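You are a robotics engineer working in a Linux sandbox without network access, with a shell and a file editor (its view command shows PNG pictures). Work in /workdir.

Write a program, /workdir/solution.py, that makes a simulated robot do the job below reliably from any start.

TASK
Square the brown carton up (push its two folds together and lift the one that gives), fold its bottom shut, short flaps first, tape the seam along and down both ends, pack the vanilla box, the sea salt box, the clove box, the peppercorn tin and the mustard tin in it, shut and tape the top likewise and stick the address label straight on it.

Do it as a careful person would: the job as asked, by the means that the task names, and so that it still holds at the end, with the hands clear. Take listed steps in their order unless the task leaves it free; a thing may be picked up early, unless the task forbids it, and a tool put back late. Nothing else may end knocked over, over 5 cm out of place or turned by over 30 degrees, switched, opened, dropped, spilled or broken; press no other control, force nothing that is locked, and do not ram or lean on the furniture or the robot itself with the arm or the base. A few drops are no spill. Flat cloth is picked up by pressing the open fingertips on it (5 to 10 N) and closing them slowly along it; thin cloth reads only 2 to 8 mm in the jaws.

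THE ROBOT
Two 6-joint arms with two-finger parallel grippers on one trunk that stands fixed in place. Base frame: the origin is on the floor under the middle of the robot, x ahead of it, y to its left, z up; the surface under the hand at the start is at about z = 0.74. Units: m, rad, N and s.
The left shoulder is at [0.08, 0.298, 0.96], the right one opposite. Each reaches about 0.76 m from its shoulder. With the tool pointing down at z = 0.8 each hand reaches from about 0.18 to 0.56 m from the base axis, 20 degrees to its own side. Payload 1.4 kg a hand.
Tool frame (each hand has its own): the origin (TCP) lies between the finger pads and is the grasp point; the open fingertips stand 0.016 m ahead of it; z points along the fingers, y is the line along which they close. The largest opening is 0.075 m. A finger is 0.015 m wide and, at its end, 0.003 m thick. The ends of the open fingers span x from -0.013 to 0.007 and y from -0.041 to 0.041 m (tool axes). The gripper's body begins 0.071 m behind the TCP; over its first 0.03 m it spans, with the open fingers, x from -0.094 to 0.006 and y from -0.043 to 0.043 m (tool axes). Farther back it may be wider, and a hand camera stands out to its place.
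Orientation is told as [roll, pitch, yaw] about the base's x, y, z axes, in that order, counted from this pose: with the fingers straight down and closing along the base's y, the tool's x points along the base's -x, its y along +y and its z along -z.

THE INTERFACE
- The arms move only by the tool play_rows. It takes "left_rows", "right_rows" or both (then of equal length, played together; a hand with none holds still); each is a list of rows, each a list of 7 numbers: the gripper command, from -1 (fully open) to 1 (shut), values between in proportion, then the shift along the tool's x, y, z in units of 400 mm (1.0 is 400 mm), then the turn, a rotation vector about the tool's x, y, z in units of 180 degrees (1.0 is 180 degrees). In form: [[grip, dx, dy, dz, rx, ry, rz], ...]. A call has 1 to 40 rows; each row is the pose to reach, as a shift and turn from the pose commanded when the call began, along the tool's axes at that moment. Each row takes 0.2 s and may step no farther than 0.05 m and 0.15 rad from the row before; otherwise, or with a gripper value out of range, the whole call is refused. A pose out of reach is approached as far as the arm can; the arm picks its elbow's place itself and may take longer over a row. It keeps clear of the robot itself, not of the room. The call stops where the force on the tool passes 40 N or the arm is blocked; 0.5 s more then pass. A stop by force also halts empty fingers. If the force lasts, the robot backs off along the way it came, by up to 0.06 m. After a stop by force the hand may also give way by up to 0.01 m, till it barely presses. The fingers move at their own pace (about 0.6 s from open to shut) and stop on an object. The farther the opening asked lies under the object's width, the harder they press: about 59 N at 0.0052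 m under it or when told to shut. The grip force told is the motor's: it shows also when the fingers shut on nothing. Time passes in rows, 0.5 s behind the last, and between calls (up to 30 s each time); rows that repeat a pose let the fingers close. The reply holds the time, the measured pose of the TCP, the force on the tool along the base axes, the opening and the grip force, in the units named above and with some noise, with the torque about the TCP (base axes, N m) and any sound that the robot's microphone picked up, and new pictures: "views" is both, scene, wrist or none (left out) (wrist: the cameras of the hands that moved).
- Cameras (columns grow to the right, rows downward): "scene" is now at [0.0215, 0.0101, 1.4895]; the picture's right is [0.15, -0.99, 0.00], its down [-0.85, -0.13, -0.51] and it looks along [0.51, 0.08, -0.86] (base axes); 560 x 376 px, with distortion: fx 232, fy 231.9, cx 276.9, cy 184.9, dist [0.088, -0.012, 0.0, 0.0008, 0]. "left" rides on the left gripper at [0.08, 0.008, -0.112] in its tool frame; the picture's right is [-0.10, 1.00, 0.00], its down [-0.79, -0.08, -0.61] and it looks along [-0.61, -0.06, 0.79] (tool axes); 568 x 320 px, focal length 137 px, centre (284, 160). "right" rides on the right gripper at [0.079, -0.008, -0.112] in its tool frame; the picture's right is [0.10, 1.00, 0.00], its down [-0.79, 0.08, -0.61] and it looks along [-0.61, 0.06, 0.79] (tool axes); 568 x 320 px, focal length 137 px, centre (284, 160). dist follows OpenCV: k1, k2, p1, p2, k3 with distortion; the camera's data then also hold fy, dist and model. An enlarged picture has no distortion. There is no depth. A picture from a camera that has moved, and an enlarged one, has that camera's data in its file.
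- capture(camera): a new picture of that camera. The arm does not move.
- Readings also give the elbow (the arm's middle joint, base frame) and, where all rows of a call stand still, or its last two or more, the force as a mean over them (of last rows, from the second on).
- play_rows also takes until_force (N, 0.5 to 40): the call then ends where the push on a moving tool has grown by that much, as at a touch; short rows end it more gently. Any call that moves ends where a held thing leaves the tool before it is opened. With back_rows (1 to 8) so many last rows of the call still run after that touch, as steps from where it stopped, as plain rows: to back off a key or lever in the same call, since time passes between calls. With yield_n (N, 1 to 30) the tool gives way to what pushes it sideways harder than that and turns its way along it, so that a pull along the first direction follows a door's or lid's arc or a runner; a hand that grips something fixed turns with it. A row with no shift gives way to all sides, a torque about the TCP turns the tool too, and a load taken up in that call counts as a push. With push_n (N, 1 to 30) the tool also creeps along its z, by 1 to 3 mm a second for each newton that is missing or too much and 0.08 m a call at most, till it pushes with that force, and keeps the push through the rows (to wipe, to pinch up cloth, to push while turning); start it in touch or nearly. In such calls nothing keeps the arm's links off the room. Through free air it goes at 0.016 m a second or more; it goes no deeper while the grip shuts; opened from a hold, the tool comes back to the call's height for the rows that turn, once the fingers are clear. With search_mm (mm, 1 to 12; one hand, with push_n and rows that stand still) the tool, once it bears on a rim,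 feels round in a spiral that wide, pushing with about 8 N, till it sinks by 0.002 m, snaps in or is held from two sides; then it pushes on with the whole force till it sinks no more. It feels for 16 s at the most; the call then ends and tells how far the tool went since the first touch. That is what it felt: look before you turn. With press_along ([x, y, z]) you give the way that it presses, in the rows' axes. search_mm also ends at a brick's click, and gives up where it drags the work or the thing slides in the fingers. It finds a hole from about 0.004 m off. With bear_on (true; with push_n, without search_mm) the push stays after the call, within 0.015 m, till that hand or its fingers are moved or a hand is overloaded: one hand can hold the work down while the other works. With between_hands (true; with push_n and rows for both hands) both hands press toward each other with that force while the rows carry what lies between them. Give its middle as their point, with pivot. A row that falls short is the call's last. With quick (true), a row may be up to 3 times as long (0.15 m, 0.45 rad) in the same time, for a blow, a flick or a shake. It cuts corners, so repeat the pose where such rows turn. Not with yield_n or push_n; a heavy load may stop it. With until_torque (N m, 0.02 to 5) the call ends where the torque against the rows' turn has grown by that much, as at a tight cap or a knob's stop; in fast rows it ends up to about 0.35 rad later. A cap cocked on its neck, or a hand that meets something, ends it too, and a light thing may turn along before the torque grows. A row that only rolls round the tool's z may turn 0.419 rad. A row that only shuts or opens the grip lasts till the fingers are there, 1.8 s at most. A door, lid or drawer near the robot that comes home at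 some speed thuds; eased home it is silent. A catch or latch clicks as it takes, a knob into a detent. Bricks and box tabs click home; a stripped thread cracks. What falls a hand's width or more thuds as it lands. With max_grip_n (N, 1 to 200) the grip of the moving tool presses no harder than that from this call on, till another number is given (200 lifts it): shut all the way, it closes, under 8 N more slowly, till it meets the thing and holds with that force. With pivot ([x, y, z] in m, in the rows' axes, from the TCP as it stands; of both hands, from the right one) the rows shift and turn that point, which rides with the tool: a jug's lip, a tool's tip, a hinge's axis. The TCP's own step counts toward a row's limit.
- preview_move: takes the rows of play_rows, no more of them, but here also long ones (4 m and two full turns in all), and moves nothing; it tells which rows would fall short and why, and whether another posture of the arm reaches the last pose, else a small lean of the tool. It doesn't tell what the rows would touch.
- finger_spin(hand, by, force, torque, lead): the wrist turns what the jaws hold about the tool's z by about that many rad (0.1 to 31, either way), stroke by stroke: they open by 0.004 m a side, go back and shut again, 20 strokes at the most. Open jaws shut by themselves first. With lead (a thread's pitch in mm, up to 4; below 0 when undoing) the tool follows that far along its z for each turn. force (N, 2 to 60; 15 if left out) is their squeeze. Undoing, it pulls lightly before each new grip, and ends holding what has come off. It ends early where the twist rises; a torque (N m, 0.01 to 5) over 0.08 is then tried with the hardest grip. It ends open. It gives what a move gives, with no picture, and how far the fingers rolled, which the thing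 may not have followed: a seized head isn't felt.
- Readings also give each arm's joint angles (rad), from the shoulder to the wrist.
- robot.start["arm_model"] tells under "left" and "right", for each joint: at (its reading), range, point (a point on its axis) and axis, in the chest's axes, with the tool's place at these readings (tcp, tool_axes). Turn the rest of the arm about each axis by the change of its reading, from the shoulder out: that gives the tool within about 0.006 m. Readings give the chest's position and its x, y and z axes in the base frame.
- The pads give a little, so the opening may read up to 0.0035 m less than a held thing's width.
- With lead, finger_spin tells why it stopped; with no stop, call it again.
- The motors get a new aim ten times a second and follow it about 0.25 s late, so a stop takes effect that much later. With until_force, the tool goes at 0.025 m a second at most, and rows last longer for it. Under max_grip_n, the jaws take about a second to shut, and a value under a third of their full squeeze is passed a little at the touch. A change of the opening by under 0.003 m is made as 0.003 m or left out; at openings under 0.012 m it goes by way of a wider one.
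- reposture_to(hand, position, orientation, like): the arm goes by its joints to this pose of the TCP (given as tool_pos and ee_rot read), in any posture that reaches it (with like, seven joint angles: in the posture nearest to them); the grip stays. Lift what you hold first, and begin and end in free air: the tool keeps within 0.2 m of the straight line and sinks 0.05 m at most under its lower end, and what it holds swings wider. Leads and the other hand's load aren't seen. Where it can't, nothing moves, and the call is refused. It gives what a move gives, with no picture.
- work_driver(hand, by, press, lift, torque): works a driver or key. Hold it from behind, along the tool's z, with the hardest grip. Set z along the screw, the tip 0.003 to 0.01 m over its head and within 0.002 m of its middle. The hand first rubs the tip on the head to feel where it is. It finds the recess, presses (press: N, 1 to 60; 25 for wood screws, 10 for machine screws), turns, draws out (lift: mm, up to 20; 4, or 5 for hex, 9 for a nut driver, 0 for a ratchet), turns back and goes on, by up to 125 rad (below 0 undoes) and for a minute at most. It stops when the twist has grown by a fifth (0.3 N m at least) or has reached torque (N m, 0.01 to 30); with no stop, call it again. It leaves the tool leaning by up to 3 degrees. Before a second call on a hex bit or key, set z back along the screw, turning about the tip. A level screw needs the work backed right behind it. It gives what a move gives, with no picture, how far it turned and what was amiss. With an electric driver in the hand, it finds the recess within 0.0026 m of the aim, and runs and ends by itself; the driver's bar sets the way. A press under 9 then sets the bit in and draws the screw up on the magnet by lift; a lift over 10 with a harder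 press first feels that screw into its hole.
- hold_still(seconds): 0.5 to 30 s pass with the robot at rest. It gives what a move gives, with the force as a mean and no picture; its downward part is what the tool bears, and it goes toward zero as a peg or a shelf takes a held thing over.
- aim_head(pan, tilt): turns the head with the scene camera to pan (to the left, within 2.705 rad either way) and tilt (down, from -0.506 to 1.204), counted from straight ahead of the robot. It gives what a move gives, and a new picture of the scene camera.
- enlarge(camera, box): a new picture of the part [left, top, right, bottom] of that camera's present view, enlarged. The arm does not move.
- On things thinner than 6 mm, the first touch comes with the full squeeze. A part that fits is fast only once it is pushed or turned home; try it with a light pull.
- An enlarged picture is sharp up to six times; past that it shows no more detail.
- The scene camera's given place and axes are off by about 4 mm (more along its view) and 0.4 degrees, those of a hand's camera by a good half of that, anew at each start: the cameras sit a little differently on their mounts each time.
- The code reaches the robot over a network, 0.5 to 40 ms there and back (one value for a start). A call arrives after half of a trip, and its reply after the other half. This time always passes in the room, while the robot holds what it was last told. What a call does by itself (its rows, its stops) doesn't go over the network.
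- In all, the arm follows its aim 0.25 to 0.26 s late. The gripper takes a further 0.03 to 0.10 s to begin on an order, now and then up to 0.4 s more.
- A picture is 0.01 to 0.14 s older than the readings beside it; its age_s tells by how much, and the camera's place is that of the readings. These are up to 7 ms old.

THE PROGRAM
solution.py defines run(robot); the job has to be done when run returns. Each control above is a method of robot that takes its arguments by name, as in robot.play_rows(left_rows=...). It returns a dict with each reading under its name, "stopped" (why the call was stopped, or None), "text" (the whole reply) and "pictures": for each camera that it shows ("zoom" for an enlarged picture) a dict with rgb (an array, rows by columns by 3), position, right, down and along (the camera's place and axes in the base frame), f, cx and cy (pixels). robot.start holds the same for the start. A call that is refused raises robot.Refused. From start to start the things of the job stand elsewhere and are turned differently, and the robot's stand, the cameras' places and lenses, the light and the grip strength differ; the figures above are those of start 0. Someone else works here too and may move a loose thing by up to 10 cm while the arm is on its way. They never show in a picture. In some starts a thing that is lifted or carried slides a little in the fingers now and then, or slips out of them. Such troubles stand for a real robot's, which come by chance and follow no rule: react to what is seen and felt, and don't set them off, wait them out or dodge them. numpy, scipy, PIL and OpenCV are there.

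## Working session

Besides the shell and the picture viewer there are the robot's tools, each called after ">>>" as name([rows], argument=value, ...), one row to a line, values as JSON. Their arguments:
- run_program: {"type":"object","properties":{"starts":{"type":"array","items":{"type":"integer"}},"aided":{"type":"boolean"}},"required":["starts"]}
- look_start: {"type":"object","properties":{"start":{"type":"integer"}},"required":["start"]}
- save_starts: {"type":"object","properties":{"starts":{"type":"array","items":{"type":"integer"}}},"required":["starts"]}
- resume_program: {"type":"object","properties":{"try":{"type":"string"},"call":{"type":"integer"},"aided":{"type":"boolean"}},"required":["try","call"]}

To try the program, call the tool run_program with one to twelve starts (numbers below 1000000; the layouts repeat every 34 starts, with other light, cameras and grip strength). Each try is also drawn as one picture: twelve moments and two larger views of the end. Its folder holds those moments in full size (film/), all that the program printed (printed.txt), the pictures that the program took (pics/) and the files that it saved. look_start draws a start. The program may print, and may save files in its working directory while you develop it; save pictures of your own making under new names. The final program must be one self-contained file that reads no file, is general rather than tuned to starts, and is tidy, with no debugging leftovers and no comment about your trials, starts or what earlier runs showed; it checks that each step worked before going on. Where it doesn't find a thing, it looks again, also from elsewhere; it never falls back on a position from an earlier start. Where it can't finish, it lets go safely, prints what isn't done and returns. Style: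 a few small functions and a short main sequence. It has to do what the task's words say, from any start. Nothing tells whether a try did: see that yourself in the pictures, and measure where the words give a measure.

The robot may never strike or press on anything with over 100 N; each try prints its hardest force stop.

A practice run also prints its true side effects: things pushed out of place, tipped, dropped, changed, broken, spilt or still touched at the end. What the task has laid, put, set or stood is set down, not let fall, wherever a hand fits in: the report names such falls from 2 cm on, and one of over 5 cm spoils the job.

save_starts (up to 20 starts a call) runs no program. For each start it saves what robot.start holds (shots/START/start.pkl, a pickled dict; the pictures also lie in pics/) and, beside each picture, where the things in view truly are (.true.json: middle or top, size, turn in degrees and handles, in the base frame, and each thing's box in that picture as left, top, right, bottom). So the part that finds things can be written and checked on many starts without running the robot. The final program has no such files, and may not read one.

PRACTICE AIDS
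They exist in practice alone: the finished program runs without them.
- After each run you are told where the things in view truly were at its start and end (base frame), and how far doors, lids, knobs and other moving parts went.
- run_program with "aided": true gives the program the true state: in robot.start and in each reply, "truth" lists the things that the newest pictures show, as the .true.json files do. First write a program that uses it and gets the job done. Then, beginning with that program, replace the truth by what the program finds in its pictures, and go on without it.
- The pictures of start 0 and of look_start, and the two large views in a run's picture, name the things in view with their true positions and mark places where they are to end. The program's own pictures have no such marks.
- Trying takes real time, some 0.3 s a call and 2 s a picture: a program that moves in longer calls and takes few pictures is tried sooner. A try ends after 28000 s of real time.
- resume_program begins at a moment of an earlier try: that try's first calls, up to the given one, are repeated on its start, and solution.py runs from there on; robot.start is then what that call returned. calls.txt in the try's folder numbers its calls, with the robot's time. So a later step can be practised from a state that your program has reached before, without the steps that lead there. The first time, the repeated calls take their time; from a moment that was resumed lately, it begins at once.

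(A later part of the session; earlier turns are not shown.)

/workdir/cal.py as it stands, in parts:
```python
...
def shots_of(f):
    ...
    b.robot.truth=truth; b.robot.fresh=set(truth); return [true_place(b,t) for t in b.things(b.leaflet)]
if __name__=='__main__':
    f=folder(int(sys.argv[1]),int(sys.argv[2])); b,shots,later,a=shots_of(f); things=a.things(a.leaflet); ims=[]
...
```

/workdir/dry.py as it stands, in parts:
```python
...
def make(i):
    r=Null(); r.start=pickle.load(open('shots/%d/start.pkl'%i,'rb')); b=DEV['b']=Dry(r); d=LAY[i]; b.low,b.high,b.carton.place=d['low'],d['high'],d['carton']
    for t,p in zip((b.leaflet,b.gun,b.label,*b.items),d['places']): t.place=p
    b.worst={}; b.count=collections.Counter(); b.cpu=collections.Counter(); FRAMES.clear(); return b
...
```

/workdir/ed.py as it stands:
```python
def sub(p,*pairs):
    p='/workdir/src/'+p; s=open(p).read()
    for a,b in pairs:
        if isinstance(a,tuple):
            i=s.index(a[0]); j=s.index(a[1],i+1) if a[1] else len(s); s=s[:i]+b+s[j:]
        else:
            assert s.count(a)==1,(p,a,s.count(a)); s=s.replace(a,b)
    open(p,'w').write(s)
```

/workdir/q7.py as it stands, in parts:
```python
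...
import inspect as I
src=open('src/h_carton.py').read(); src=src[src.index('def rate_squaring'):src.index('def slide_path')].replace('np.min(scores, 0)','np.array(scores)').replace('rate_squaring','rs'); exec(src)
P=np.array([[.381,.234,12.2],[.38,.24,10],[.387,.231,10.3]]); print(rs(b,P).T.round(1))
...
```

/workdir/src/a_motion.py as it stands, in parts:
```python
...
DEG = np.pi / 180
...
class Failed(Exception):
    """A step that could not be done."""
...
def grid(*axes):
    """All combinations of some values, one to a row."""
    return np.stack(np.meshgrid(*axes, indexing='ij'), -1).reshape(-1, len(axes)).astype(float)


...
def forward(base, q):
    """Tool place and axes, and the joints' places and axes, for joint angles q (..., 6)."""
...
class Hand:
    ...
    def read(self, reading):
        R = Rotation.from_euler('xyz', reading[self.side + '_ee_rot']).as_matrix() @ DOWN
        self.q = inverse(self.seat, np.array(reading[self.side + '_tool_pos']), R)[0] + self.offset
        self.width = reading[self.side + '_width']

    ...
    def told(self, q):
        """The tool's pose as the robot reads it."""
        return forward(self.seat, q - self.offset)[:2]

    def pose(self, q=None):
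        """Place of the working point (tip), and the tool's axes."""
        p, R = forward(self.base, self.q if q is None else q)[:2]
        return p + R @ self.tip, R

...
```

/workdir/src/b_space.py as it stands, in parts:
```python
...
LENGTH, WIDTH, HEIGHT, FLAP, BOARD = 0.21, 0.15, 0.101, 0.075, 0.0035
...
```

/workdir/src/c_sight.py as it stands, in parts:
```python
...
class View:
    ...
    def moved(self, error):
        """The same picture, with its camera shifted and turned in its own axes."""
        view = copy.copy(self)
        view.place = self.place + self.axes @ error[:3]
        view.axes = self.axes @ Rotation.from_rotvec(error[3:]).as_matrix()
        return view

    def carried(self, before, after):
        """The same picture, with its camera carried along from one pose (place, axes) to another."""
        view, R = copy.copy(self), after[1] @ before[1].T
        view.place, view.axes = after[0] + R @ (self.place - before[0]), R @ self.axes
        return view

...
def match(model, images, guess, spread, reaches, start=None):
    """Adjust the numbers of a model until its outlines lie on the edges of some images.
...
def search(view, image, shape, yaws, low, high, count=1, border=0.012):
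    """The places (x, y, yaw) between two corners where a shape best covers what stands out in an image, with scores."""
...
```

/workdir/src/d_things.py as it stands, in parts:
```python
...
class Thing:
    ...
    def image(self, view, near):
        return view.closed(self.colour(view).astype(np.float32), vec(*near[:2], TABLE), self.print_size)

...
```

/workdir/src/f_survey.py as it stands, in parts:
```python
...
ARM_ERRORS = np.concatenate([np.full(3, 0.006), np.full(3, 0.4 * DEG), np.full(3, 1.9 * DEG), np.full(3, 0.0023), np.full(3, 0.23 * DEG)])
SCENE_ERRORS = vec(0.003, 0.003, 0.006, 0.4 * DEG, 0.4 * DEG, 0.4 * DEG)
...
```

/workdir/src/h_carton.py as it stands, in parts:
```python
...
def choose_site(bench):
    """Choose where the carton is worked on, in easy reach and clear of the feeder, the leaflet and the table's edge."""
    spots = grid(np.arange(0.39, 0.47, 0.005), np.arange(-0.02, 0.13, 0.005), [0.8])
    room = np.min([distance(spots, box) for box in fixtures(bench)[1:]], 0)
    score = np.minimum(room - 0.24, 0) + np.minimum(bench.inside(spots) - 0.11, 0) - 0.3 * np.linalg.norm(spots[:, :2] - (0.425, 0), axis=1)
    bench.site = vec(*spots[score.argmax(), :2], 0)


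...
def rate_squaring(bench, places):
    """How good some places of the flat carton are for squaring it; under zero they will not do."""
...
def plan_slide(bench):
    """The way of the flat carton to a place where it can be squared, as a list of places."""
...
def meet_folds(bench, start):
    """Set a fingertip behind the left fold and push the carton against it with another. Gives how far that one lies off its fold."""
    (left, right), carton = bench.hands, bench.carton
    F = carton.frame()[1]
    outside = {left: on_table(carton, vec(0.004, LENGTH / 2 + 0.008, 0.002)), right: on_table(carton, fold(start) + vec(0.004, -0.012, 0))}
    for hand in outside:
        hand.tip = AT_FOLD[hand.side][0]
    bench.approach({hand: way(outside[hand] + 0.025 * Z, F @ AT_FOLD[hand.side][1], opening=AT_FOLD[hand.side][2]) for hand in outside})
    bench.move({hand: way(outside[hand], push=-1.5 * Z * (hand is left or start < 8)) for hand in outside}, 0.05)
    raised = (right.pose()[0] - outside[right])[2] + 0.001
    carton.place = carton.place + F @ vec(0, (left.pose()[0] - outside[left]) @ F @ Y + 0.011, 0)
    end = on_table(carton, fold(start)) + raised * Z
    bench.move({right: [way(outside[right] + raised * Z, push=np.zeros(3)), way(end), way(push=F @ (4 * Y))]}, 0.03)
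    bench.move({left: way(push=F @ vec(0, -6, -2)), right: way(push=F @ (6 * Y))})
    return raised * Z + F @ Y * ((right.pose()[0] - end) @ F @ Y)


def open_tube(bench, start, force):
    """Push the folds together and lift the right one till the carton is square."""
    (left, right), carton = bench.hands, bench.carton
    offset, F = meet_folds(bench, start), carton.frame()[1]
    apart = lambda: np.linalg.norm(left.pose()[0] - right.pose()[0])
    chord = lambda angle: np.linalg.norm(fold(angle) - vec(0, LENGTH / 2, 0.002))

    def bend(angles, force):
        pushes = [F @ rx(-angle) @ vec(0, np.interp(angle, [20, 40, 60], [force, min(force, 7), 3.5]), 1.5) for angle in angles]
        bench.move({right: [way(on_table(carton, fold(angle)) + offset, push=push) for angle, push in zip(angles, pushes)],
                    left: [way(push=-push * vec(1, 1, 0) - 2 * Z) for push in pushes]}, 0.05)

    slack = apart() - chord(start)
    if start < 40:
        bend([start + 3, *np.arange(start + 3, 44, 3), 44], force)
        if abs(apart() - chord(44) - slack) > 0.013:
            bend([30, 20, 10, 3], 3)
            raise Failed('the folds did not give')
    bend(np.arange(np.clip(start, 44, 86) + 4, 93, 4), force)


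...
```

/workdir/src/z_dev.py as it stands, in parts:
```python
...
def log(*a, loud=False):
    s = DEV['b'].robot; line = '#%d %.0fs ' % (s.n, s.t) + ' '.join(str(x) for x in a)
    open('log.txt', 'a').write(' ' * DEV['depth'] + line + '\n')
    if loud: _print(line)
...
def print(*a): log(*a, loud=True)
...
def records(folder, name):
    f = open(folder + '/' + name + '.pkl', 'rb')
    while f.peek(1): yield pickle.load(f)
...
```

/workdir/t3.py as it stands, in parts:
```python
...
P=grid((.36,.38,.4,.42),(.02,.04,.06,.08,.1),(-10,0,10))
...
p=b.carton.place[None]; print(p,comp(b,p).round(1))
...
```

```bash
cd /workdir && python sq.py '067_start155' '067_start167' | head -40; cat dry.py | head -70; cat all.sh
```

```text
067_start155 18 BAD ('0.402 0.209 0.819', '-0.0')
     90 L[  3. 113.  -1.] R[  -1. -269.    6.] F[-2. -0.  2.][-1. -2.  4.] t0 sh178.0
     91 L[  4. 103.  -2.] R[  -0. -251.    8.] F[-0.  2.  3.][-1. -4.  1.] t0 sh178.0
     92 L[  3. 102.  -1.] R[   0. -251.    9.] F[1. 6. 3.][-2. -7.  1.] t0 sh178.0
     93 L[  4. 102.  -1.] R[   1. -228.   83.] F[-1.  6.  2.][ -1. -10.   2.] t0 sh148.5
     94 L[  4. 102.  -1.] R[   0. -252.   12.] F[-1.  3.  3.][-1. -5.  2.] t0 sh176.4
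067_start155 22 ok ('0.402 0.241 0.847', '-1.4')
     105 L[  5. 111.  -1.] R[   2. -268.    7.] F[0. 0. 1.][0. 0. 1.] t0 sh176.3
     106 L[  5. 104.  -2.] R[   2. -250.    9.] F[0. 1. 2.][-2. -5.  1.] t0 sh175.1
     107 L[  5. 102.  -1.] R[   2. -250.    9.] F[0. 7. 3.][-4. -8.  1.] t0 sh175.2
     108 L[  4. 102.  -1.] R[   0. -222.   88.] F[-2.  6.  2.][ -1. -10.   1.] t0 sh143.3
     109 L[ 3. 78. -2.] R[   0. -139.  124.] F[-0.  1.  3.][-2. -7.  1.] t18 sh123.1
067_start155 25 BAD ('0.402 0.241 0.847', '-1.4')
067_start155 18 BAD ('0.402 0.241 0.847', '-1.4')
067_start155 22 BAD ('0.402 0.241 0.847', '-1.4')
067_start167 18 ok ('0.424 0.166 0.82 ', '-1.9')
     102 L[  0. 109.   0.] R[  -3. -270.    8.] F[-3. -1.  2.][-1. -1.  4.] t0 sh178.0
     103 L[  1. 100.  -1.] R[  -3. -256.    9.] F[-1.  1.  1.][ 0. -4.  2.] t0 sh178.0
     104 L[ 0. 98.  0.] R[  -3. -256.    9.] F[-1.  6.  2.][-1. -6.  2.] t0 sh178.0
     105 L[  1. 100.  -1.] R[  -2. -226.   90.] F[-1.  6.  1.][ 1. -9.  0.] t0 sh145.1
     106 L[  1. 103.  -3.] R[ -1. -98. 153.] F[-0.  2.  2.][-4. -2.  6.] t0 sh86.7
from vis import *
import vis, collections; _print=vis._print
G=vars(vis); LAY=pickle.load(open('layouts.pkl','rb')); STACK=[]; FRAMES=[]
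class Dry(Bench):
    def play(b, frames, **k):
        if not frames: return
        Q={h:np.array([f[h][2] if h in f else h.goal for f in frames]) for h in b.hands}; name='/'.join(STACK[-1:]); b.robot.t+=.2*len(frames)+.5; b.robot.n+=1
        free=sys._getframe(2).f_code.co_name=='travel'; S={}
        for h in b.hands:
            op=frames[-1][h][4] if h in frames[-1] else h.opening; op=max(op,h.width if h in b.held else 0); S[h]=arm_spheres(h,Q[h],op)
            if h not in frames[0]: continue
            note=lambda k,v:b.worst.__setitem__((name,h.side[0],k),min(v,b.worst.get((name,h.side[0],k),9)))
            note('trunk',gaps(h,Q[h],op,TRUNK).min()-.002)
            mine=b.held.get(h); 
            for t in b.things(*b.packed):
                if t is b.gun and (name in('take_gun','lay_gun') and h is b.right or b.right in b.held and not isinstance(b.held[b.right],Grip)): continue
                if isinstance(mine,Grip) and mine.thing is t or name in('pick','lay') and t is DEV.get('thing'): continue
                if t is b.carton and not free and name not in('pick','lay','take_gun','lay_gun','take_label'): continue
                note(t.name[:5]+'*'*free,gaps(h,Q[h],op,t.boxes()).min()-(.008 if free else .004))
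            note('joint',np.minimum(np.array([f[h][0] for f in frames])-LOW,HIGH-np.array([f[h][0] for f in frames])).min()/10-.0006)
            note('table',gaps(h,Q[h],op,b.boxes()[:1]).min()+.004)
        (c1,r1),(c2,r2)=S.values(); k=(name,'b','arms'); b.worst[k]=min(b.worst.get(k,9),(np.linalg.norm(c1[::2,:,None]-c2[::2,None],axis=-1)-r1[:,None]-r2+.03*(np.arange(len(r2))>=len(r2)-len(b.right.load))).min()-.04)
        FRAMES.append((name,{h.side:Q[h] for h in b.hands},freeze(b)))
        for h in frames[0]:
            h.command,h.heading,h.goal,h.push,h.opening=frames[-1][h]; h.q=h.goal; h.width=h.opening
            if h.opening==0:
                if h in b.held: h.width=b.held[h].width if isinstance(b.held[h],Grip) else .021
                elif name=='pick': h.width=DEV['grip'].width
                elif name=='take_gun': h.width=.021
        b.heard+='heard: rip snap\n'
        h=b.right
        if name=='start_strip' and abs(np.linalg.norm(h.push[:2])-4)<.01:
            p,R=h.pose()
            if p[2]>b.carton.at(0,0,.068)[2]: h.q=h.solve(p+.02*b.carton.frame()[1]@Y,R)[0]
    def settle(b,*hands): b.robot.t+=.9
    def wait(b,s): b.robot.t+=s
    def sight(b,h,t): return True
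    def seek(b,*a): pass
    def glance(b,h,p=None): pass
    def alone(b,v,t): pass
    def see_carton(b,*a,**k):
        b.park()
        if STACK[-1]=='fold_long_flaps' and 'doubts' in k: b.carton.high[[0,2]]=54
        return b.carton
def watch(name):
    f=G[name]
    def g(b,*a,**k):
        STACK.append(name); t=time.time()
        if name in('pick','lay'): DEV['grip']=a[0]; DEV['thing']=a[0].thing
        if name in('shift','slide','spin'): b.count[name]+=1
        try: return f(b,*a,**k)
        finally: STACK.pop(); b.cpu[name]+=time.time()-t
    g.__name__=name; G[name]=g
def _say(*a):
    e=sys.exc_info()[1]; tb=traceback.extract_tb(e.__traceback__) if e else []
    _print('   ',*a,[('%s:%d'%(f.name,f.lineno)) for f in tb if f.name not in('g','insist')][-4:])
    if os.environ.get('ONCE') and 'caught' not in str(a): raise SystemExit
G['print']=_say
G['keep']=lambda *a:None; G['log']=lambda *a,loud=False: loud and _print('   ',STACK,*a); G['in_fingers']=lambda b,g:g; G['survey']=lambda b:b.park(wide=True)
def _cal(b,c): pass
G['find_label']=lambda v,e,a,s:(e,a); G['label_in_scene']=lambda b,e,a,s:(e,a)
G['see_hold']=lambda *a:True; G['JAM']=int(os.environ.get('JAM',0)); G['calibrate']=_cal; G['taped']=lambda b:True
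for n in TRACED:
    if n in G: watch(n)
STEPS[:]=[(n,G[f.__name__]) for n,f in STEPS]
def make(i):
    r=Null(); r.start=pickle.load(open('shots/%d/start.pkl'%i,'rb')); b=DEV['b']=Dry(r); d=LAY[i]; b.low,b.high,b.carton.place=d['low'],d['high'],d['carton']
    for t,p in zip((b.leaflet,b.gun,b.label,*b.items),d['places']): t.place=p
    b.worst={}; b.count=collections.Counter(); b.cpu=collections.Counter(); FRAMES.clear(); return b
def go(i,steps=None):
#!/bin/bash
# ./all.sh steps [layouts]
S=$1; shift; L=${@:-$(python -c "import pickle;print(*sorted(pickle.load(open('/workdir/layouts.pkl','rb'))))")}
echo $L | tr ' ' '\n' | ONCE=1 xargs -P2 -I{} sh -c "python dry.py $S {} 2>&1 | tail -3 | tr '\n' ' ' | sed 's/^ */{}: /' > /tmp/dry_{}.txt; echo >> /tmp/dry_{}.txt"
for i in $L; do cat /tmp/dry_$i.txt; done
```

```bash
cd /workdir; cat > q9.py <<'EOF'
from dry import *
for i in sorted(LAY):
    b=make(i); choose_site(b); p=plan_slide(b); 
    ys=np.arange(-.04,.29,.02); P=grid(np.arange(0.36, 0.51, 0.02), ys, range(-30, 31, 10)); r=rate_squaring(b,P)
    print(i,'start',b.carton.place.round(2),'goal',p[-1].round(2),'%.1f'%rate_squaring(b,p[-1:])[0],'site',b.site[:2].round(2),'best by y<=.1,.14,.18:',[round(r[P[:,1]<=y+1e-6].max(),1) for y in (.1,.14,.18)]) if p[-1][1]>.11 else None
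EOF
python q9.py
```

```text
0 start [ 0.43  0.07 -0.68] goal [  0.46   0.16 -10.  ] 1.2 site [0.42 0.01] best by y<=.1,.14,.18: [np.float64(0.4), np.float64(0.8), np.float64(2.6)]
1 start [ 0.28  0.08 11.  ] goal [ 0.38  0.18 20.  ] 1.4 site [0.42 0.03] best by y<=.1,.14,.18: [np.float64(0.4), np.float64(0.6), np.float64(1.5)]
3 start [ 0.37 -0.   14.  ] goal [ 0.4   0.14 20.  ] 1.3 site [0.42 0.  ] best by y<=.1,.14,.18: [np.float64(-1.0), np.float64(1.5), np.float64(3.6)]
5 start [ 0.45  0.01 87.  ] goal [ 0.4  0.2 20. ] 2.3 site [0.42 0.04] best by y<=.1,.14,.18: [np.float64(-0.2), np.float64(0.2), np.float64(0.6)]
9 start [ 0.33  0.03 17.92] goal [ 0.38  0.16 10.  ] 1.9 site [0.43 0.  ] best by y<=.1,.14,.18: [np.float64(-0.9), np.float64(0.7), np.float64(3.6)]
10 start [ 0.44  0.12 -6.  ] goal [0.4  0.26 0.  ] 1.4 site [0.44 0.1 ] best by y<=.1,.14,.18: [np.float64(-0.5), np.float64(-0.5), np.float64(-0.5)]
15 start [0.42 0.01 5.73] goal [ 0.4   0.14 20.  ] 1.6 site [0.39 0.  ] best by y<=.1,.14,.18: [np.float64(0.3), np.float64(1.9), np.float64(3.3)]
18 start [  0.42   0.11 -42.  ] goal [0.4  0.26 0.  ] 1.5 site [0.39 0.08] best by y<=.1,.14,.18: [np.float64(-0.7), np.float64(-0.7), np.float64(0.1)]
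19 start [  0.4    0.11 -26.  ] goal [0.4 0.2 0. ] 1.4 site [0.42 0.03] best by y<=.1,.14,.18: [np.float64(-0.7), np.float64(-0.3), np.float64(1.5)]
21 start [0.36 0.   8.44] goal [0.42 0.16 0.  ] 1.3 site [0.43 0.  ] best by y<=.1,.14,.18: [np.float64(0.4), np.float64(0.8), np.float64(3.6)]
28 start [  0.48   0.09 -31.16] goal [  0.48   0.14 -10.  ] 1.3 site [0.4  0.04] best by y<=.1,.14,.18: [np.float64(1.1), np.float64(1.3), np.float64(2.1)]
33 start [  0.41  -0.02 -18.01] goal [ 0.38  0.14 20.  ] 1.6 site [0.39 0.  ] best by y<=.1,.14,.18: [np.float64(0.2), np.float64(1.6), np.float64(3.1)]
```

```bash
cd /workdir && python - <<'EOF'
from ed import sub
sub('h_carton.py',
("""    raised = (right.pose()[0] - outside[right])[2] + 0.001
""","""    raised = (right.pose()[0] - outside[right])[2] + 0.001 + (3.4 < start < 8) * WIDTH * np.sin((start - 2.3) * DEG)
"""),
("""        bend([start + 3, *np.arange(start + 3, 44, 3), 44], force)
        if abs(apart() - chord(44) - slack) > 0.013:
            bend([30, 20, 10, 3], 3)
            raise Failed('the folds did not give')
    bend(np.arange(np.clip(start, 44, 86) + 4, 93, 4), force)
""","""        bend([start + 3, *np.arange(start + 3, 47, 3), 48], force)
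        if abs(apart() - chord(48) - slack) > 0.019:
            bend([40, 30, 20, 10, 3], 3)
            raise Failed('the folds did not give')
    bend(np.arange(np.clip(start, 48, 86) + 4, 93, 4), force)
    if (right.pose(right.goal)[0] - right.pose()[0])[2] > 0.015:
        bend(range(80, 19, -10), 0)
        raise Failed('the finger slipped off the fold')
"""),
("np.interp(angle, [20, 40, 60], [force, min(force, 7), 3.5])","min(force, np.interp(angle, [20, 40, 60], [force, 7, 3.5]))"))
EOF
python - <<'EOF'
import re,glob,numpy as np
# how far under its goal does the right hand end phase 2 in good cases?
import os; os.chdir('/workdir')
for f in sorted(glob.glob('runs/06[67]_*')):
    L=open(f+'/log.txt').read().split('\n'); M={int(l.split()[0][1:]):l for l in open(f+'/moves.txt')}
    for l in L:
        m=re.search(r'#(\d+) .*end open_tube',l)
        if m and int(m[1]) in M: print(f[5:],re.search(r'R\[.*?TRUE',M[int(m[1])])[0][:150])
EOF
```

```text
066_start105 R[0.41  0.05  0.893] e[ 0 -2  2] w10 F[-1  2  3] F[-2 -3  4] TRUE
066_start70 R[ 0.466 -0.039  0.894] e[2 0 2] w9 F[-2  1  4] F[-3 -3  5] TRUE
066_start75 R[ 0.421 -0.12   0.894] e[4 0 1] w10 F[-1  1  2] F[ 3 -2  2] TRUE
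066_start82 R[ 0.433 -0.265  0.759] e[-1 13 10] w10 F[0 0 2] F[0 1 3] TRUE
066_start82 R[ 0.471 -0.109  0.892] e[3 9 1] w10 F[2 2 2] F[-2 -3  5] TRUE
066_start83 R[ 0.362 -0.111  0.901] e[1 1 6] w10 F[0 1 2] F[-2 -1  4] TRUE
066_start84 R[ 0.399 -0.025  0.892] e[4 0 2] w10 F[0 3 6] F[ 0 -2  4] TRUE
066_start88 R[ 0.418 -0.002  0.891] e[-2 -3  0] w10 F[-1  3  5] F[-2 -4  2] TRUE
066_start93 R[ 0.435 -0.074  0.898] e[-2  4  6] w10 F[1 2 3] F[-4 -2  5] TRUE
066_start94 R[ 0.425 -0.105  0.89 ] e[2 2 0] w10 F[-1  0  3] F[ 0 -2  2] TRUE
066_start95 R[ 0.392 -0.045  0.894] e[1 2 2] w10 F[-1  3  6] F[ 2 -2  3] TRUE
066_start96 R[0.446 0.053 0.893] e[1 3 1] w10 F[1 2 4] F[-3 -3  4] TRUE
067_start140 R[0.458 0.024 0.892] e[-4 -1  3] w8 F[-2  1  5] F[-3 -5  5] TRUE
067_start149 R[ 0.45  -0.049  0.899] e[4 4 9] w10 F[-2  1  5] F[-4 -4  5] TRUE
067_start154 R[0.413 0.002 0.757] e[3 0 4] w10 F[-1  2  2] F[ 0 -3  2] TRUE
067_start154 R[0.371 0.155 0.87 ] e[ -7  -8 -22] w10 F[-1  1  3] F[-6 -8  0] TRUE
067_start154 R[0.339 0.172 0.87 ] e[ -4  -5 -25] w10 F[ 2  0 13] F[ 2  4 -1] TRUE
067_start155 R[ 0.402 -0.043  0.752] e[ 5 -1  5] w10 F[-1  3  3] F[-1 -5  2] TRUE
067_start155 R[0.399 0.102 0.864] e[ -4 -18 -23] w10 F[0 1 3] F[-2 -7  1] TRUE
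067_start157 R[ 0.481 -0.089  0.754] e[2 0 4] w10 F[-2  4  2] F[ 1 -3  1] TRUE
067_start157 R[0.421 0.071 0.893] e[-1  3  2] w10 F[0 4 1] F[-3 -3  4] TRUE
067_start159 R[ 0.431 -0.12   0.894] e[4 1 3] w10 F[1 1 3] F[-2 -2  3] TRUE
067_start160 R[ 0.446 -0.037  0.893] e[2 2 2] w10 F[1 2 3] F[-2 -2  4] TRUE
067_start165 R[ 0.404 -0.05   0.893] e[0 5 2] w10 F[0 2 3] F[-3 -3  4] TRUE
067_start166 R[ 0.433 -0.09   0.893] e[-3  3  0] w10 F[-1  2  4] F[-2 -1  3] TRUE
067_start167 R[0.42  0.068 0.893] e[-1  1  2] w10 F[0 2 2] F[-4 -2  6] TRUE
067_start169 R[0.421 0.077 0.894] e[-1  6  4] w10 F[-2  3  3] F[-3 -4  5] TRUE
```

```bash
cd /workdir && cat src/z_dev.py | sed -n 1,178p | cut -c1-260
```

```text
# ---------------------------------------------------------------- dev only
import pickle, os, sys, json, time, glob, traceback
np.set_printoptions(precision=3, suppress=True, linewidth=250)
V = vec
SIDES = ('front', 'left', 'back', 'right')
class Spy:
    def __init__(s, robot):
        s._r = robot; s.start = robot.start; s.Refused = robot.Refused; s.n = 0; s.truth = {}; s.fresh = set(); s.t = 0; s.eat(robot.start)
    def eat(s, r):
        if r.get('truth') is not None:
            s.truth.update({t['name']: t for t in r['truth']}); s.fresh = {t['name'] for t in r['truth']}
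        if 'clock' in r: s.t = r['clock']; s.last = r
    def __getattr__(s, name):
        f = getattr(s._r, name)
        def g(**kw):
            r = f(**kw); s.n += 1; s.eat(r); text = r.get('text', '')
            open('replies.txt', 'a').write('#%d %s %s\n' % (s.n, name, text[:1800].replace('\n', ' | ')))
            if r.get('stopped'): log('STOP', r['stopped'][:150], loud=True)
            for l in text.split('\n'):
                if 'out of reach' in l: log('REACH', l[:120], loud=True)
                if l.startswith('heard'): log(l[:100], loud=('rip' not in l and 'snap' not in l))
            return r
        return g
DEV = dict(b=None, depth=0, cpu=time.process_time())
def log(*a, loud=False):
    s = DEV['b'].robot; line = '#%d %.0fs ' % (s.n, s.t) + ' '.join(str(x) for x in a)
    open('log.txt', 'a').write(' ' * DEV['depth'] + line + '\n')
    if loud: _print(line)
_print = print
def print(*a): log(*a, loud=True)
def true_carton(spy):
    g = lambda n: spy.truth.get(n) if n in spy.fresh else None
    c = lambda n: g('brown carton ' + n)
    lw = next((f(c(n)['now']) for n, f in (('left wall', float), ('right wall', float), ('back wall', lambda a: 180 - a)) if c(n)), 90.)
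    low, high = ([c('%s %s flap' % (s, e))['now'] if c('%s %s flap' % (s, e)) else np.nan for s in SIDES] for e in ('bottom', 'top'))
    P = carton_panels(np.zeros(3), np.eye(3), 180 - lw, np.nan_to_num(low), np.nan_to_num(high)); A, B = [], []
    for i, s in enumerate(SIDES):
        for k, t in enumerate((c(s + ' wall') if i else g('brown carton'), c(s + ' bottom flap'), c(s + ' top flap'))):
            if t: A.append(P[3*i + k][:3]); B.append(t['centre'])
    if len(A) < 3: return None
    A, B = np.array(A), np.array(B); R = Rotation.align_vectors(B - B.mean(0), A - A.mean(0))[0].as_matrix()
    return B.mean(0) - R @ A.mean(0), R, lw, np.array(low), np.array(high)
def tr(b):
    c = true_carton(b.robot)
    if c is None: return ''
    f = lambda a: ','.join('?' if np.isnan(x) else '%.0f' % x for x in a); k = np.abs(c[1][2]).argmax()
    return 'TRUE%s y%.1f up%s%s tilt%.0f sh%.1f bot %s top %s' % (c[0], wrap(np.degrees(np.arctan2(-c[1][0, 0], c[1][1, 0])) - 30, 180) + 30, '+-'[int(c[1][2, k] < 0)], 'xyz'[k], np.degrees(np.arccos(min(1, abs(c[1][2, k])))), 180 - c[2], f(c[3]), f(c[4]))
def true_place(b, thing):
    T = b.robot.truth
    if thing is b.carton:
        c = true_carton(b.robot)
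        return None if c is None else V(*c[0][:2], np.degrees(np.arctan2(-c[1][0, 0], c[1][1, 0])))
    t = T.get({'tape gun': 'red tape gun', 'leaflet': 'none'}.get(thing.name, thing.name))
    return t and V(*t['centre'][:2], t.get('yaw', 0) + 90 * (thing is b.label))
def err(b, thing):
    t = true_place(b, thing)
    if t is None or thing.place is None: return '%s %s' % (thing.name[:4], thing.place)
    d = thing.place - t
    return '%s(%.0f,%.0f,%.0f)' % (thing.name[:4], 1e3 * d[0], 1e3 * d[1], 0 if getattr(thing, 'round', 0) else wrap(d[2], 180))
def pack_view(v):
    d = dict(vars(v)); d['rgb'] = cv2.imencode('.png', np.clip(d['rgb'] * 200 + .5, 0, 255).astype('u1'))[1]; d['free'] = cv2.imencode('.png', d['free'].astype('u1'))[1]; return d
def unpack_view(d):
    v = object.__new__(View); vars(v).update(d); v.rgb = cv2.imdecode(d['rgb'], -1).astype('f4') / 200; v.free = cv2.imdecode(d['free'], -1).astype('f4'); return v
def freeze(b):
    things = (b.leaflet, b.gun, b.label, *b.items)
    held = {h.side: ('grip', g.thing.name, g.side, g.axes, g.place) if isinstance(g, Grip) else ('taping',) if g is TAPING else ('gun', g) for h, g in b.held.items()}
    own = {k: v for k, v in vars(b).items() if k not in ('robot', 'left', 'right', 'hands', 'carton', 'items', 'gun', 'label', 'leaflet', 'eyes', 'scene', 'packed', 'held')}
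    return pickle.dumps(dict(hands=[vars(h) for h in b.hands], carton={k: v for k, v in vars(b.carton).items() if not callable(v)}, places=[t.place for t in things],
        packed=[t.name for t in b.packed], own=own, held=held, truth=b.robot.truth, fresh=b.robot.fresh, n=b.robot.n))
def thaw(robot, folder, call, cls=None):
    s = pickle.loads([x for x in records(folder, 'states') if x[0] == call][-1][2]) if not isinstance(call, bytes) else pickle.loads(call)
    fixed = next(records(folder, 'fixed')); b = object.__new__(cls or Bench); vars(b).update(s['own'])
    if 'casts' not in vars(b): b.casts = dict.fromkeys(('scene', 'left', 'right'), b.cast)
    b.robot = robot; robot.n, robot.truth, robot.fresh = s['n'], s['truth'], s['fresh']
    b.left, b.right = b.hands = object.__new__(Hand), object.__new__(Hand)
    for h, d in zip(b.hands, s['hands']): vars(h).update(d)
    b.carton, b.items, b.gun, b.label, b.leaflet = Carton(), items(), tape_gun(), label_on_feeder(), leaflet(); vars(b.carton).update(s['carton'])
    for t, p in zip((b.leaflet, b.gun, b.label, *b.items), s['places']): t.place = p
    by = {t.name: t for t in b.items}; b.packed = [by[n] for n in s['packed']]; b.held = {}
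    for side, g in s['held'].items():
        h = getattr(b, side)
        if g[0] == 'grip': x = b.held[h] = Grip(h, by[g[1]], g[2], 0); x.axes, x.place = g[3:]
        else: b.held[h] = TAPING if g[0] == 'taping' else g[1]
    b.eyes = {k: unpack_view(v) for k, v in fixed['eyes'].items()}; b.scene = unpack_view(fixed['scene']); return b
def keep(name, x): pickle.dump(x, open(name + '.pkl', 'ab'))
def records(folder, name):
    f = open(folder + '/' + name + '.pkl', 'rb')
    while f.peek(1): yield pickle.load(f)
def keep_fixed(b): keep('fixed', dict(eyes={k: pack_view(v) for k, v in b.eyes.items()}, scene=pack_view(b.scene)))
def brief(x): return x.name if isinstance(x, Thing) else x.side if isinstance(x, Hand) else x.thing.name + '/' + x.hand.side if isinstance(x, Grip) else str(x) if isinstance(x, (int, float, bool)) or isinstance(x, np.ndarray) and x.size == 3 else '.'
def hands_text(b): return ' '.join('%s%s e%s w%.0f' % (h.side[0].upper(), h.pose()[0], ((h.pose()[0] - h.pose(h.goal)[0]) * 1e3).round().astype(int), h.width * 1e3) for h in b.hands)
def trace(name):
    f = globals()[name]
    def g(b, *a, **k):
        keep('states', (b.robot.n, name, freeze(b))); log(name, *[brief(x) for x in a]); DEV['depth'] += 1
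        try: return f(b, *a, **k)
        except Failed as e: log('FAILED', name, e); raise
        finally: log('end', name, tr(b)); DEV['depth'] -= 1
    g.__name__ = name; globals()[name] = g
TRACED = '''survey calibrate make_room shift pick lay pack slide lay_out square_up open_tube lift_to_site roll_over spin steer fold_short_flaps spread_short_flaps spread_flaps fold_together fold_in_turn cover_short_flaps tape_carton
fold_long_flaps take_gun lay_gun carry_gun hold_flaps start_strip finish_strip tape_seam take_label fetch_label stick_label shut_flaps let_go prepare square_carton shut_bottom pack_goods shut_top put_gun_back label_carton'''.split()
for _n in TRACED:
    if _n in globals(): trace(_n)
STEPS[:] = [(n, globals()[f.__name__]) for n, f in STEPS]
def spy_on(cls, name, after):
    f = getattr(cls, name)
    def g(b, *a, **k):
        r = f(b, *a, **k); after(b, r, *a, **k); return r
    setattr(cls, name, g)
def _measured(r, view, c0, *a):
    b = DEV['b']; c, met = r[:2]; log('carton', c.place, 'sh%.1f' % c.shear, 'high', c.high.round(), 'met%.2f' % met, err(b, b.carton) if 0 else '', tr(b))
    keep('cartons', (b.robot.n, pack_view(view), {k: v for k, v in vars(c0).items() if not callable(v)}, a, true_carton(b.robot)))
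def _view(kind): return lambda b, r, *a, **k: keep('views', (b.robot.n, kind, pack_view(r), freeze(b)))
def _fit(t, r, view, image, guess): DEV['fit'] = r
def _played(b, r, frames, *a, **k):
    open('moves.txt', 'a').write('#%d %.0fs %d rows %s %s %s\n' % (b.robot.n, b.robot.t, len(frames), hands_text(b), ' '.join('F%s' % np.round(b.robot.last[h.side + '_wrist_force']).astype(int) for h in b.hands), tr(b)))
if 'DRY' not in globals():
    _mc = Bench.measure_carton
    def _mc2(*a):
        r = _mc(*a); _measured(r, *a); return r
    Bench.measure_carton = staticmethod(_mc2)
    spy_on(Bench, 'zoom', _view('zoom')); spy_on(Bench, 'glance', _view('glance')); spy_on(Thing, 'fit', _fit); spy_on(Bench, 'play', _played)
    spy_on(Bench, 'sight', lambda b, r, h, t: log('sight', r, err(b, t), 'met%.2f' % DEV['fit'][1]))
    spy_on(Bench, 'seek', lambda b, r, things, side: log('seek', *[err(b, t) for t in things]))
    _calibrate = calibrate
    def calibrate(b, *a):
        keep_fixed(b); _calibrate(b, *a); log('calibrated', *[err(b, t) for t in b.things(b.leaflet)], *[(h.offset / DEG).round(1) for h in b.hands], loud=LOUD > 1)
    _find_label = find_label
    def find_label(view, end, axes, spread):
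        r = _find_label(view, end, axes, spread); t = DEV['b'].robot.truth.get('address label')
        log('find_label', r and ((r[0] - end) @ axes * 1e3, rotvec(axes.T @ r[1]) / DEG, r[0] + r[1][:, 0] * .047), t and (t['centre'], t.get('yaw'), t.get('tilt'))); return r
    _see_hold = see_hold
    def see_hold(b, *s):
        r = _see_hold(b, *s); p, A = b.held[b.right]; log('see_hold', r, (p - TAPING[0]) * 1e3, rotvec(A @ TAPING[1].T) / DEG); return r
    _in_fingers = in_fingers
    def in_fingers(b, grip):
        g = _in_fingers(b, grip); t = b.robot.truth.get(grip.thing.name)
        mid = lambda g: (lambda p, R: p + R[:, 2] * g.thing.size[2] / 2)(*g.frame(*g.hand.pose()))
        log('in_fingers', g is not grip, 'moved', (mid(g) - mid(grip)) * 1e3, 'true', t and (t['centre'] - mid(grip)) * 1e3); return g
def inspect(b):
    h, c = b.right, b.carton; h.tip = np.zeros(3)
    g = grid((-.15, -.12, -.09), (-.2, -.17), (.04, .07, .1), (45, 60, 75, 90), (35, 45))
    P = np.array([c.at(*x[:2], 0) * V(1, 1, 0) + (TABLE + c.frame()[0][2] - TABLE + x[2]) * Z for x in g]); R = attitude(g[:, 3], g[:, 4])
    s = rate(h, P[:, None], R[:, None], h.opening, b.boxes()) + g[:, 3] / 20 - 20 * g[:, 1] - 5 * g[:, 2]; k = s.argmax()
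    try:
        b.travel(h, way(P[k], R[k])); v = b.glance(h); px = v.project(np.array([c.at(x, -.105, z) for x in (-.08, .08) for z in (-.055, .06)]))
        m = (np.nanmin(px, 0) + np.nanmax(px, 0)) / 2; half = V(568, 320) / 2 * np.clip(((np.nanmax(px, 0) - np.nanmin(px, 0)) / V(568, 320)).max(), 1 / 6, 1); m = np.clip(m, half, V(568, 320) - half)
        r = b.robot.enlarge(camera='right', box=np.concatenate([m - half, m + half]).round().astype(int).tolist())
        cv2.imwrite('far_%d.png' % b.robot.n, np.asarray(r['pictures']['zoom']['rgb'])[..., ::-1]); b.park()
    except Failed as e: log('inspect', e, loud=True)
INSPECT = False
_tape_carton = tape_carton
def tape_carton(b):
    _tape_carton(b)
    if INSPECT: inspect(b)
STEPS[:] = [(n, globals()[f.__name__]) for n, f in STEPS]
LOUD, RESUME, UNTIL, JAM = 1, None, None, False
_fsf = fold_short_flaps
def fold_short_flaps(b, depth, s):
    if JAM and depth < 140 and not DEV.get('forced') and int(abs(b.site[0] + b.slant[1] + b.gun_rest[0]) * 1000 + b.robot.n) % JAM == 0: DEV['forced'] = 1; depth = 25; log('FORCED JAM', loud=True)
    return _fsf(b, depth, s)
_run = run
def run(robot):
    spy = Spy(robot)
    try:
        if RESUME:
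            folder, call, then = RESUME(robot); b = DEV['b'] = thaw(spy, glob.glob('/workdir/runs/' + folder + '*')[0], call); keep_fixed(b); then(b); return
        init = Bench.__init__
        def hook(b, r): DEV['b'] = b; b.robot = r; init(b, r)
        Bench.__init__ = hook
        if UNTIL: STEPS[:] = UNTIL(STEPS)
        _run(spy)
    except Exception:
        _print(traceback.format_exc()[-900:])
    finally:
        keep('states', (spy.n, 'end', freeze(DEV['b']))); log('END cpu %.0f' % (time.process_time() - DEV['cpu']), tr(DEV['b']), loud=True)
```

```bash
cd /workdir && sed -i 's/right.pose()\[0\])\[2\] > 0.015:/right.pose()[0])[2] > 0.012:/' src/h_carton.py && cat > cal2.py <<'EOF'
from cal import *
from multiprocessing import Pool
G=vars(vis)
def setup(b,shots):
    def views(numbers):
        for hand, q, view in shots:
            errors = numbers[6:21] if hand is b.left else numbers[21:36]
            yield view.moved(numbers[:6]) if hand is None else view.carried(hand.told(q), forward(hand.seat + errors[:3], q + errors[3:9])[:2]).moved(errors[9:])
    things = b.things(b.leaflet)
    guess = np.concatenate([np.zeros(36)] + [t.place for t in things])
    spread = np.concatenate([SCENE_ERRORS, ARM_ERRORS, ARM_ERRORS] + [(0.02, 0.02, 5)] * len(things))
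    def fit(used,reaches,numbers,spread=spread,img=warmth):
        def model(numbers):
            solids = [t.solids(p) for t, p in zip(used, numbers[36:].reshape(-1, 3))]
            return [(view, parts) for view in views(numbers) for parts in solids]
        images = [img(view) if t is b.carton else t.image(view, t.place) for _, _, view in shots for t in used]
        n,met=match(model, images, guess, spread, reaches, numbers)
        return n,met.reshape(len(shots),-1)
    return things,guess,spread,fit,views
def old(b,shots):
    things,guess,spread,fit,views=setup(b,shots)
    n,m=fit(things[:1],(0.04,0.025,0.016,0.01),guess); n[39:].reshape(-1,3)[:,:2]+=(n-guess)[36:38]
    return fit(things,(0.012,0.008,0.006,0.004,0.004),n)
def job(a):
    f,name=a; b,shots,later,_=shots_of(f); shots=shots[-15:]; t=time.process_time(); n,m=globals()[name](b,shots); return f,n,m,time.process_time()-t
def folders(): return [f for f in sorted(glob.glob('/workdir/runs/06[467]_*')) if any(s[1]=='calibrate' for s in records(f,'states'))]
def report(name,fs=None):
    R={}
    for f,n,m,t in Pool(2).imap(job,[(f,name) for f in fs or folders()]):
        R[f]=n,m; print(f[14:],'carton',*[''.join('%d'%min(9,10*x) for x in m[s,0]) for s in (slice(0,3),slice(3,9),slice(9,15))],'others L %.2f R %.2f'%(m[3:9,1:].mean(),m[9:,1:].mean()),(n[9:15]/DEG).round(1),(n[24:30]/DEG).round(1),'%.0fs'%t,flush=True)
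    pickle.dump(R,open('/tmp/cal_%s.pkl'%name,'wb'))
if __name__=='__main__': report(sys.argv[1])
EOF
time python cal2.py old
```

```text
064_start100 carton 999 999989 976999 others L 0.29 R 0.45 [-0.3 -0.1  0.  -2.8  0.  -2.7] [-0.1  0.2  0.1  1.1  1.9  0.9] 9s
064_start74 carton 999 899899 979999 others L 0.51 R 0.63 [-0.2  0.6 -0.5  0.8 -1.5  1.4] [ 0.2  0.1  0.4  0.5 -0.2  3.1] 10s
064_start76 carton 999 989889 999999 others L 0.55 R 0.63 [ 0.2 -0.3  1.  -2.6  0.5  0.7] [-0.2  0.4 -0.4  2.6 -0.4  1.7] 9s
064_start79 carton 999 899969 967999 others L 0.62 R 0.57 [-0.5  0.4 -0.6 -0.3 -2.   0.1] [ 0.  -0.2  0.5  4.2  1.1  1.5] 9s
064_start80 carton 999 857788 987879 others L 0.42 R 0.49 [-0.1  0.1 -1.4 -2.4 -1.2 -0.5] [-0.1 -0.4  0.4 -0.1  0.1 -0.6] 9s
064_start82 carton 989 998998 899998 others L 0.52 R 0.64 [-0.1  0.2 -0.4  1.1 -0.7  1.6] [-0.4 -0.2 -0.1  1.  -0.9  3.4] 9s
064_start83 carton 999 999979 958999 others L 0.55 R 0.61 [ 0.   0.3 -0.5  2.7 -1.2 -0.1] [ 0.4 -1.   1.7 -4.8  1.5 -1. ] 9s
064_start84 carton 898 998889 898898 others L 0.49 R 0.53 [-0.3 -0.2  0.4  3.4  0.1  2.8] [-0.1  0.5  0.1  2.3  0.3 -1.7] 9s
064_start85 carton 999 989878 999989 others L 0.50 R 0.62 [ 0.3  0.7 -1.1 -0.   1.7 -3. ] [-0.9  0.5 -0.5  2.9 -2.4  2.2] 10s
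064_start88 carton 998 988898 998797 others L 0.57 R 0.50 [ 0.1 -0.2  0.5  4.5 -0.6  0.5] [-0.   0.4 -0.   3.5  0.5 -0.6] 10s
064_start94 carton 999 999979 959999 others L 0.53 R 0.54 [ 0.   0.3 -1.3  0.4 -0.6 -0.3] [-0.5  0.2  0.5  2.5 -2.2 -1.9] 9s
064_start95 carton 999 989879 968999 others L 0.51 R 0.58 [-0.2  0.2 -0.4  1.9 -1.9 -1.9] [ 0.  -0.4  0.6  0.6 -1.1 -0.9] 9s
066_start105 carton 999 991999 958999 others L 0.48 R 0.65 [ 0.2  0.2 -0.   4.  -0.9 -2.4] [-0.   0.4  1.  -0.3  0.5 -1.4] 9s
066_start70 carton 999 989879 999899 others L 0.58 R 0.63 [ 0.2  1.3 -0.4 -0.9  0.9  0.4] [ 0.1  0.5 -0.5 -3.3 -0.4  5. ] 9s
066_start75 carton 898 997988 979999 others L 0.35 R 0.45 [ 0.1  0.3 -0.   0.6  0.4  1.8] [ 0.  -0.   0.6  2.5  0.3  0.8] 9s
066_start78 carton 998 989799 969699 others L 0.46 R 0.60 [-0.2  0.3  0.2 -1.1 -0.5 -1.9] [ 0.3  0.  -0.3 -0.1  1.  -1.3] 10s
066_start82 carton 989 998997 899998 others L 0.52 R 0.63 [-0.   0.2 -0.4  1.1 -0.6  1.7] [-0.4 -0.1 -0.1  0.9 -0.9  3.4] 10s
066_start83 carton 999 999979 968999 others L 0.56 R 0.59 [ 0.   0.3 -0.4  2.7 -1.3 -0.2] [ 0.4 -0.4  1.7 -5.2  1.4 -0.8] 10s
066_start84 carton 998 998889 998998 others L 0.49 R 0.53 [-0.3 -0.1  0.1  3.7  0.   2.8] [-0.1  0.5  0.2  2.3  0.3 -1.7] 9s
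066_start88 carton 998 988899 998787 others L 0.56 R 0.50 [ 0.   0.2  0.4  4.4 -0.6  0.3] [ 0.   0.2  0.1  3.4  0.4 -0.6] 9s
066_start93 carton 999 977999 979989 others L 0.53 R 0.55 [-0.4  0.1 -0.8 -0.2 -2.5  3.9] [-0.1 -0.3  0.1  1.4 -0.4  1.5] 9s
066_start94 carton 999 999988 988999 others L 0.53 R 0.58 [-0.   0.1 -1.1  0.3 -0.6 -0.3] [-0.4 -0.  -0.4  3.8 -2.1 -1.6] 9s
066_start95 carton 999 989879 978999 others L 0.50 R 0.60 [-0.3  0.1 -0.2  1.7 -1.9 -2.1] [ 0.  -0.5  0.5  0.8 -1.1 -1. ] 8s
066_start96 carton 999 889888 898999 others L 0.48 R 0.62 [-0.4  0.2 -0.2  0.4 -0.7  3.6] [-0.   0.7 -1.  -2.1 -0.1  1.4] 8s
067_start140 carton 999 798958 999989 others L 0.61 R 0.52 [ 0.   0.3  1.1 -0.1 -0.1 -1.1] [-0.1  0.7 -0.6  0.7 -1.2  0.7] 8s
067_start149 carton 868 347487 799899 others L 0.32 R 0.57 [ 1.3 -1.2  0.3 -2.8  2.8 -1.2] [-0.5 -0.1 -0.7  1.9 -0.2 -3. ] 8s
067_start154 carton 999 979898 997689 others L 0.39 R 0.51 [-0.1 -0.1 -0.6  4.1  0.3 -2.3] [0.2 0.7 0.6 2.  0.7 0.3] 8s
067_start155 carton 797 965688 786777 others L 0.40 R 0.65 [ 0.2  0.  -1.6 -1.7  1.3 -1.3] [-0.3  0.4 -1.1  0.8 -1.1 -0.8] 8s
067_start157 carton 877 898599 588888 others L 0.42 R 0.54 [-0.5 -0.2 -0.6 -1.7 -0.5 -3.1] [-0.  -0.2 -0.6  3.1 -0.2 -1.2] 9s
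067_start159 carton 999 999999 995859 others L 0.49 R 0.45 [-0.1  0.8 -0.4  0.1 -0.3  0.4] [-0.4  0.8  0.2  4.8 -1.2 -0.1] 9s
067_start160 carton 999 984889 875868 others L 0.51 R 0.64 [-0.1  0.6 -0.   4.7 -0.2 -0.5] [ 0.5  0.9 -1.7  3.   1.2 -1.6] 9s
067_start165 carton 989 899899 797999 others L 0.47 R 0.48 [-0.2  0.6 -0.5  1.9 -0.6  5.4] [ 0.6  0.6 -0.9 -3.3  0.2  3.5] 9s
067_start166 carton 999 999969 999999 others L 0.64 R 0.61 [-0.3  0.6 -1.2  1.5 -1.8 -2.3] [0.3 0.4 0.5 1.2 0.7 0.1] 10s
067_start167 carton 999 898988 898899 others L 0.53 R 0.60 [ 0.2  0.8 -0.6 -0.5  1.8 -1.2] [ 0.1  0.9 -0.5  0.5  0.3 -1.4] 10s
067_start169 carton 999 857678 987799 others L 0.48 R 0.53 [-0.1  0.6 -0.6 -2.2 -1.3  3.7] [ 0.2 -0.   0.7 -1.7  2.3 -0.5] 9s
real	2m55.127s
user	5m33.786s
sys	0m2.934s
```

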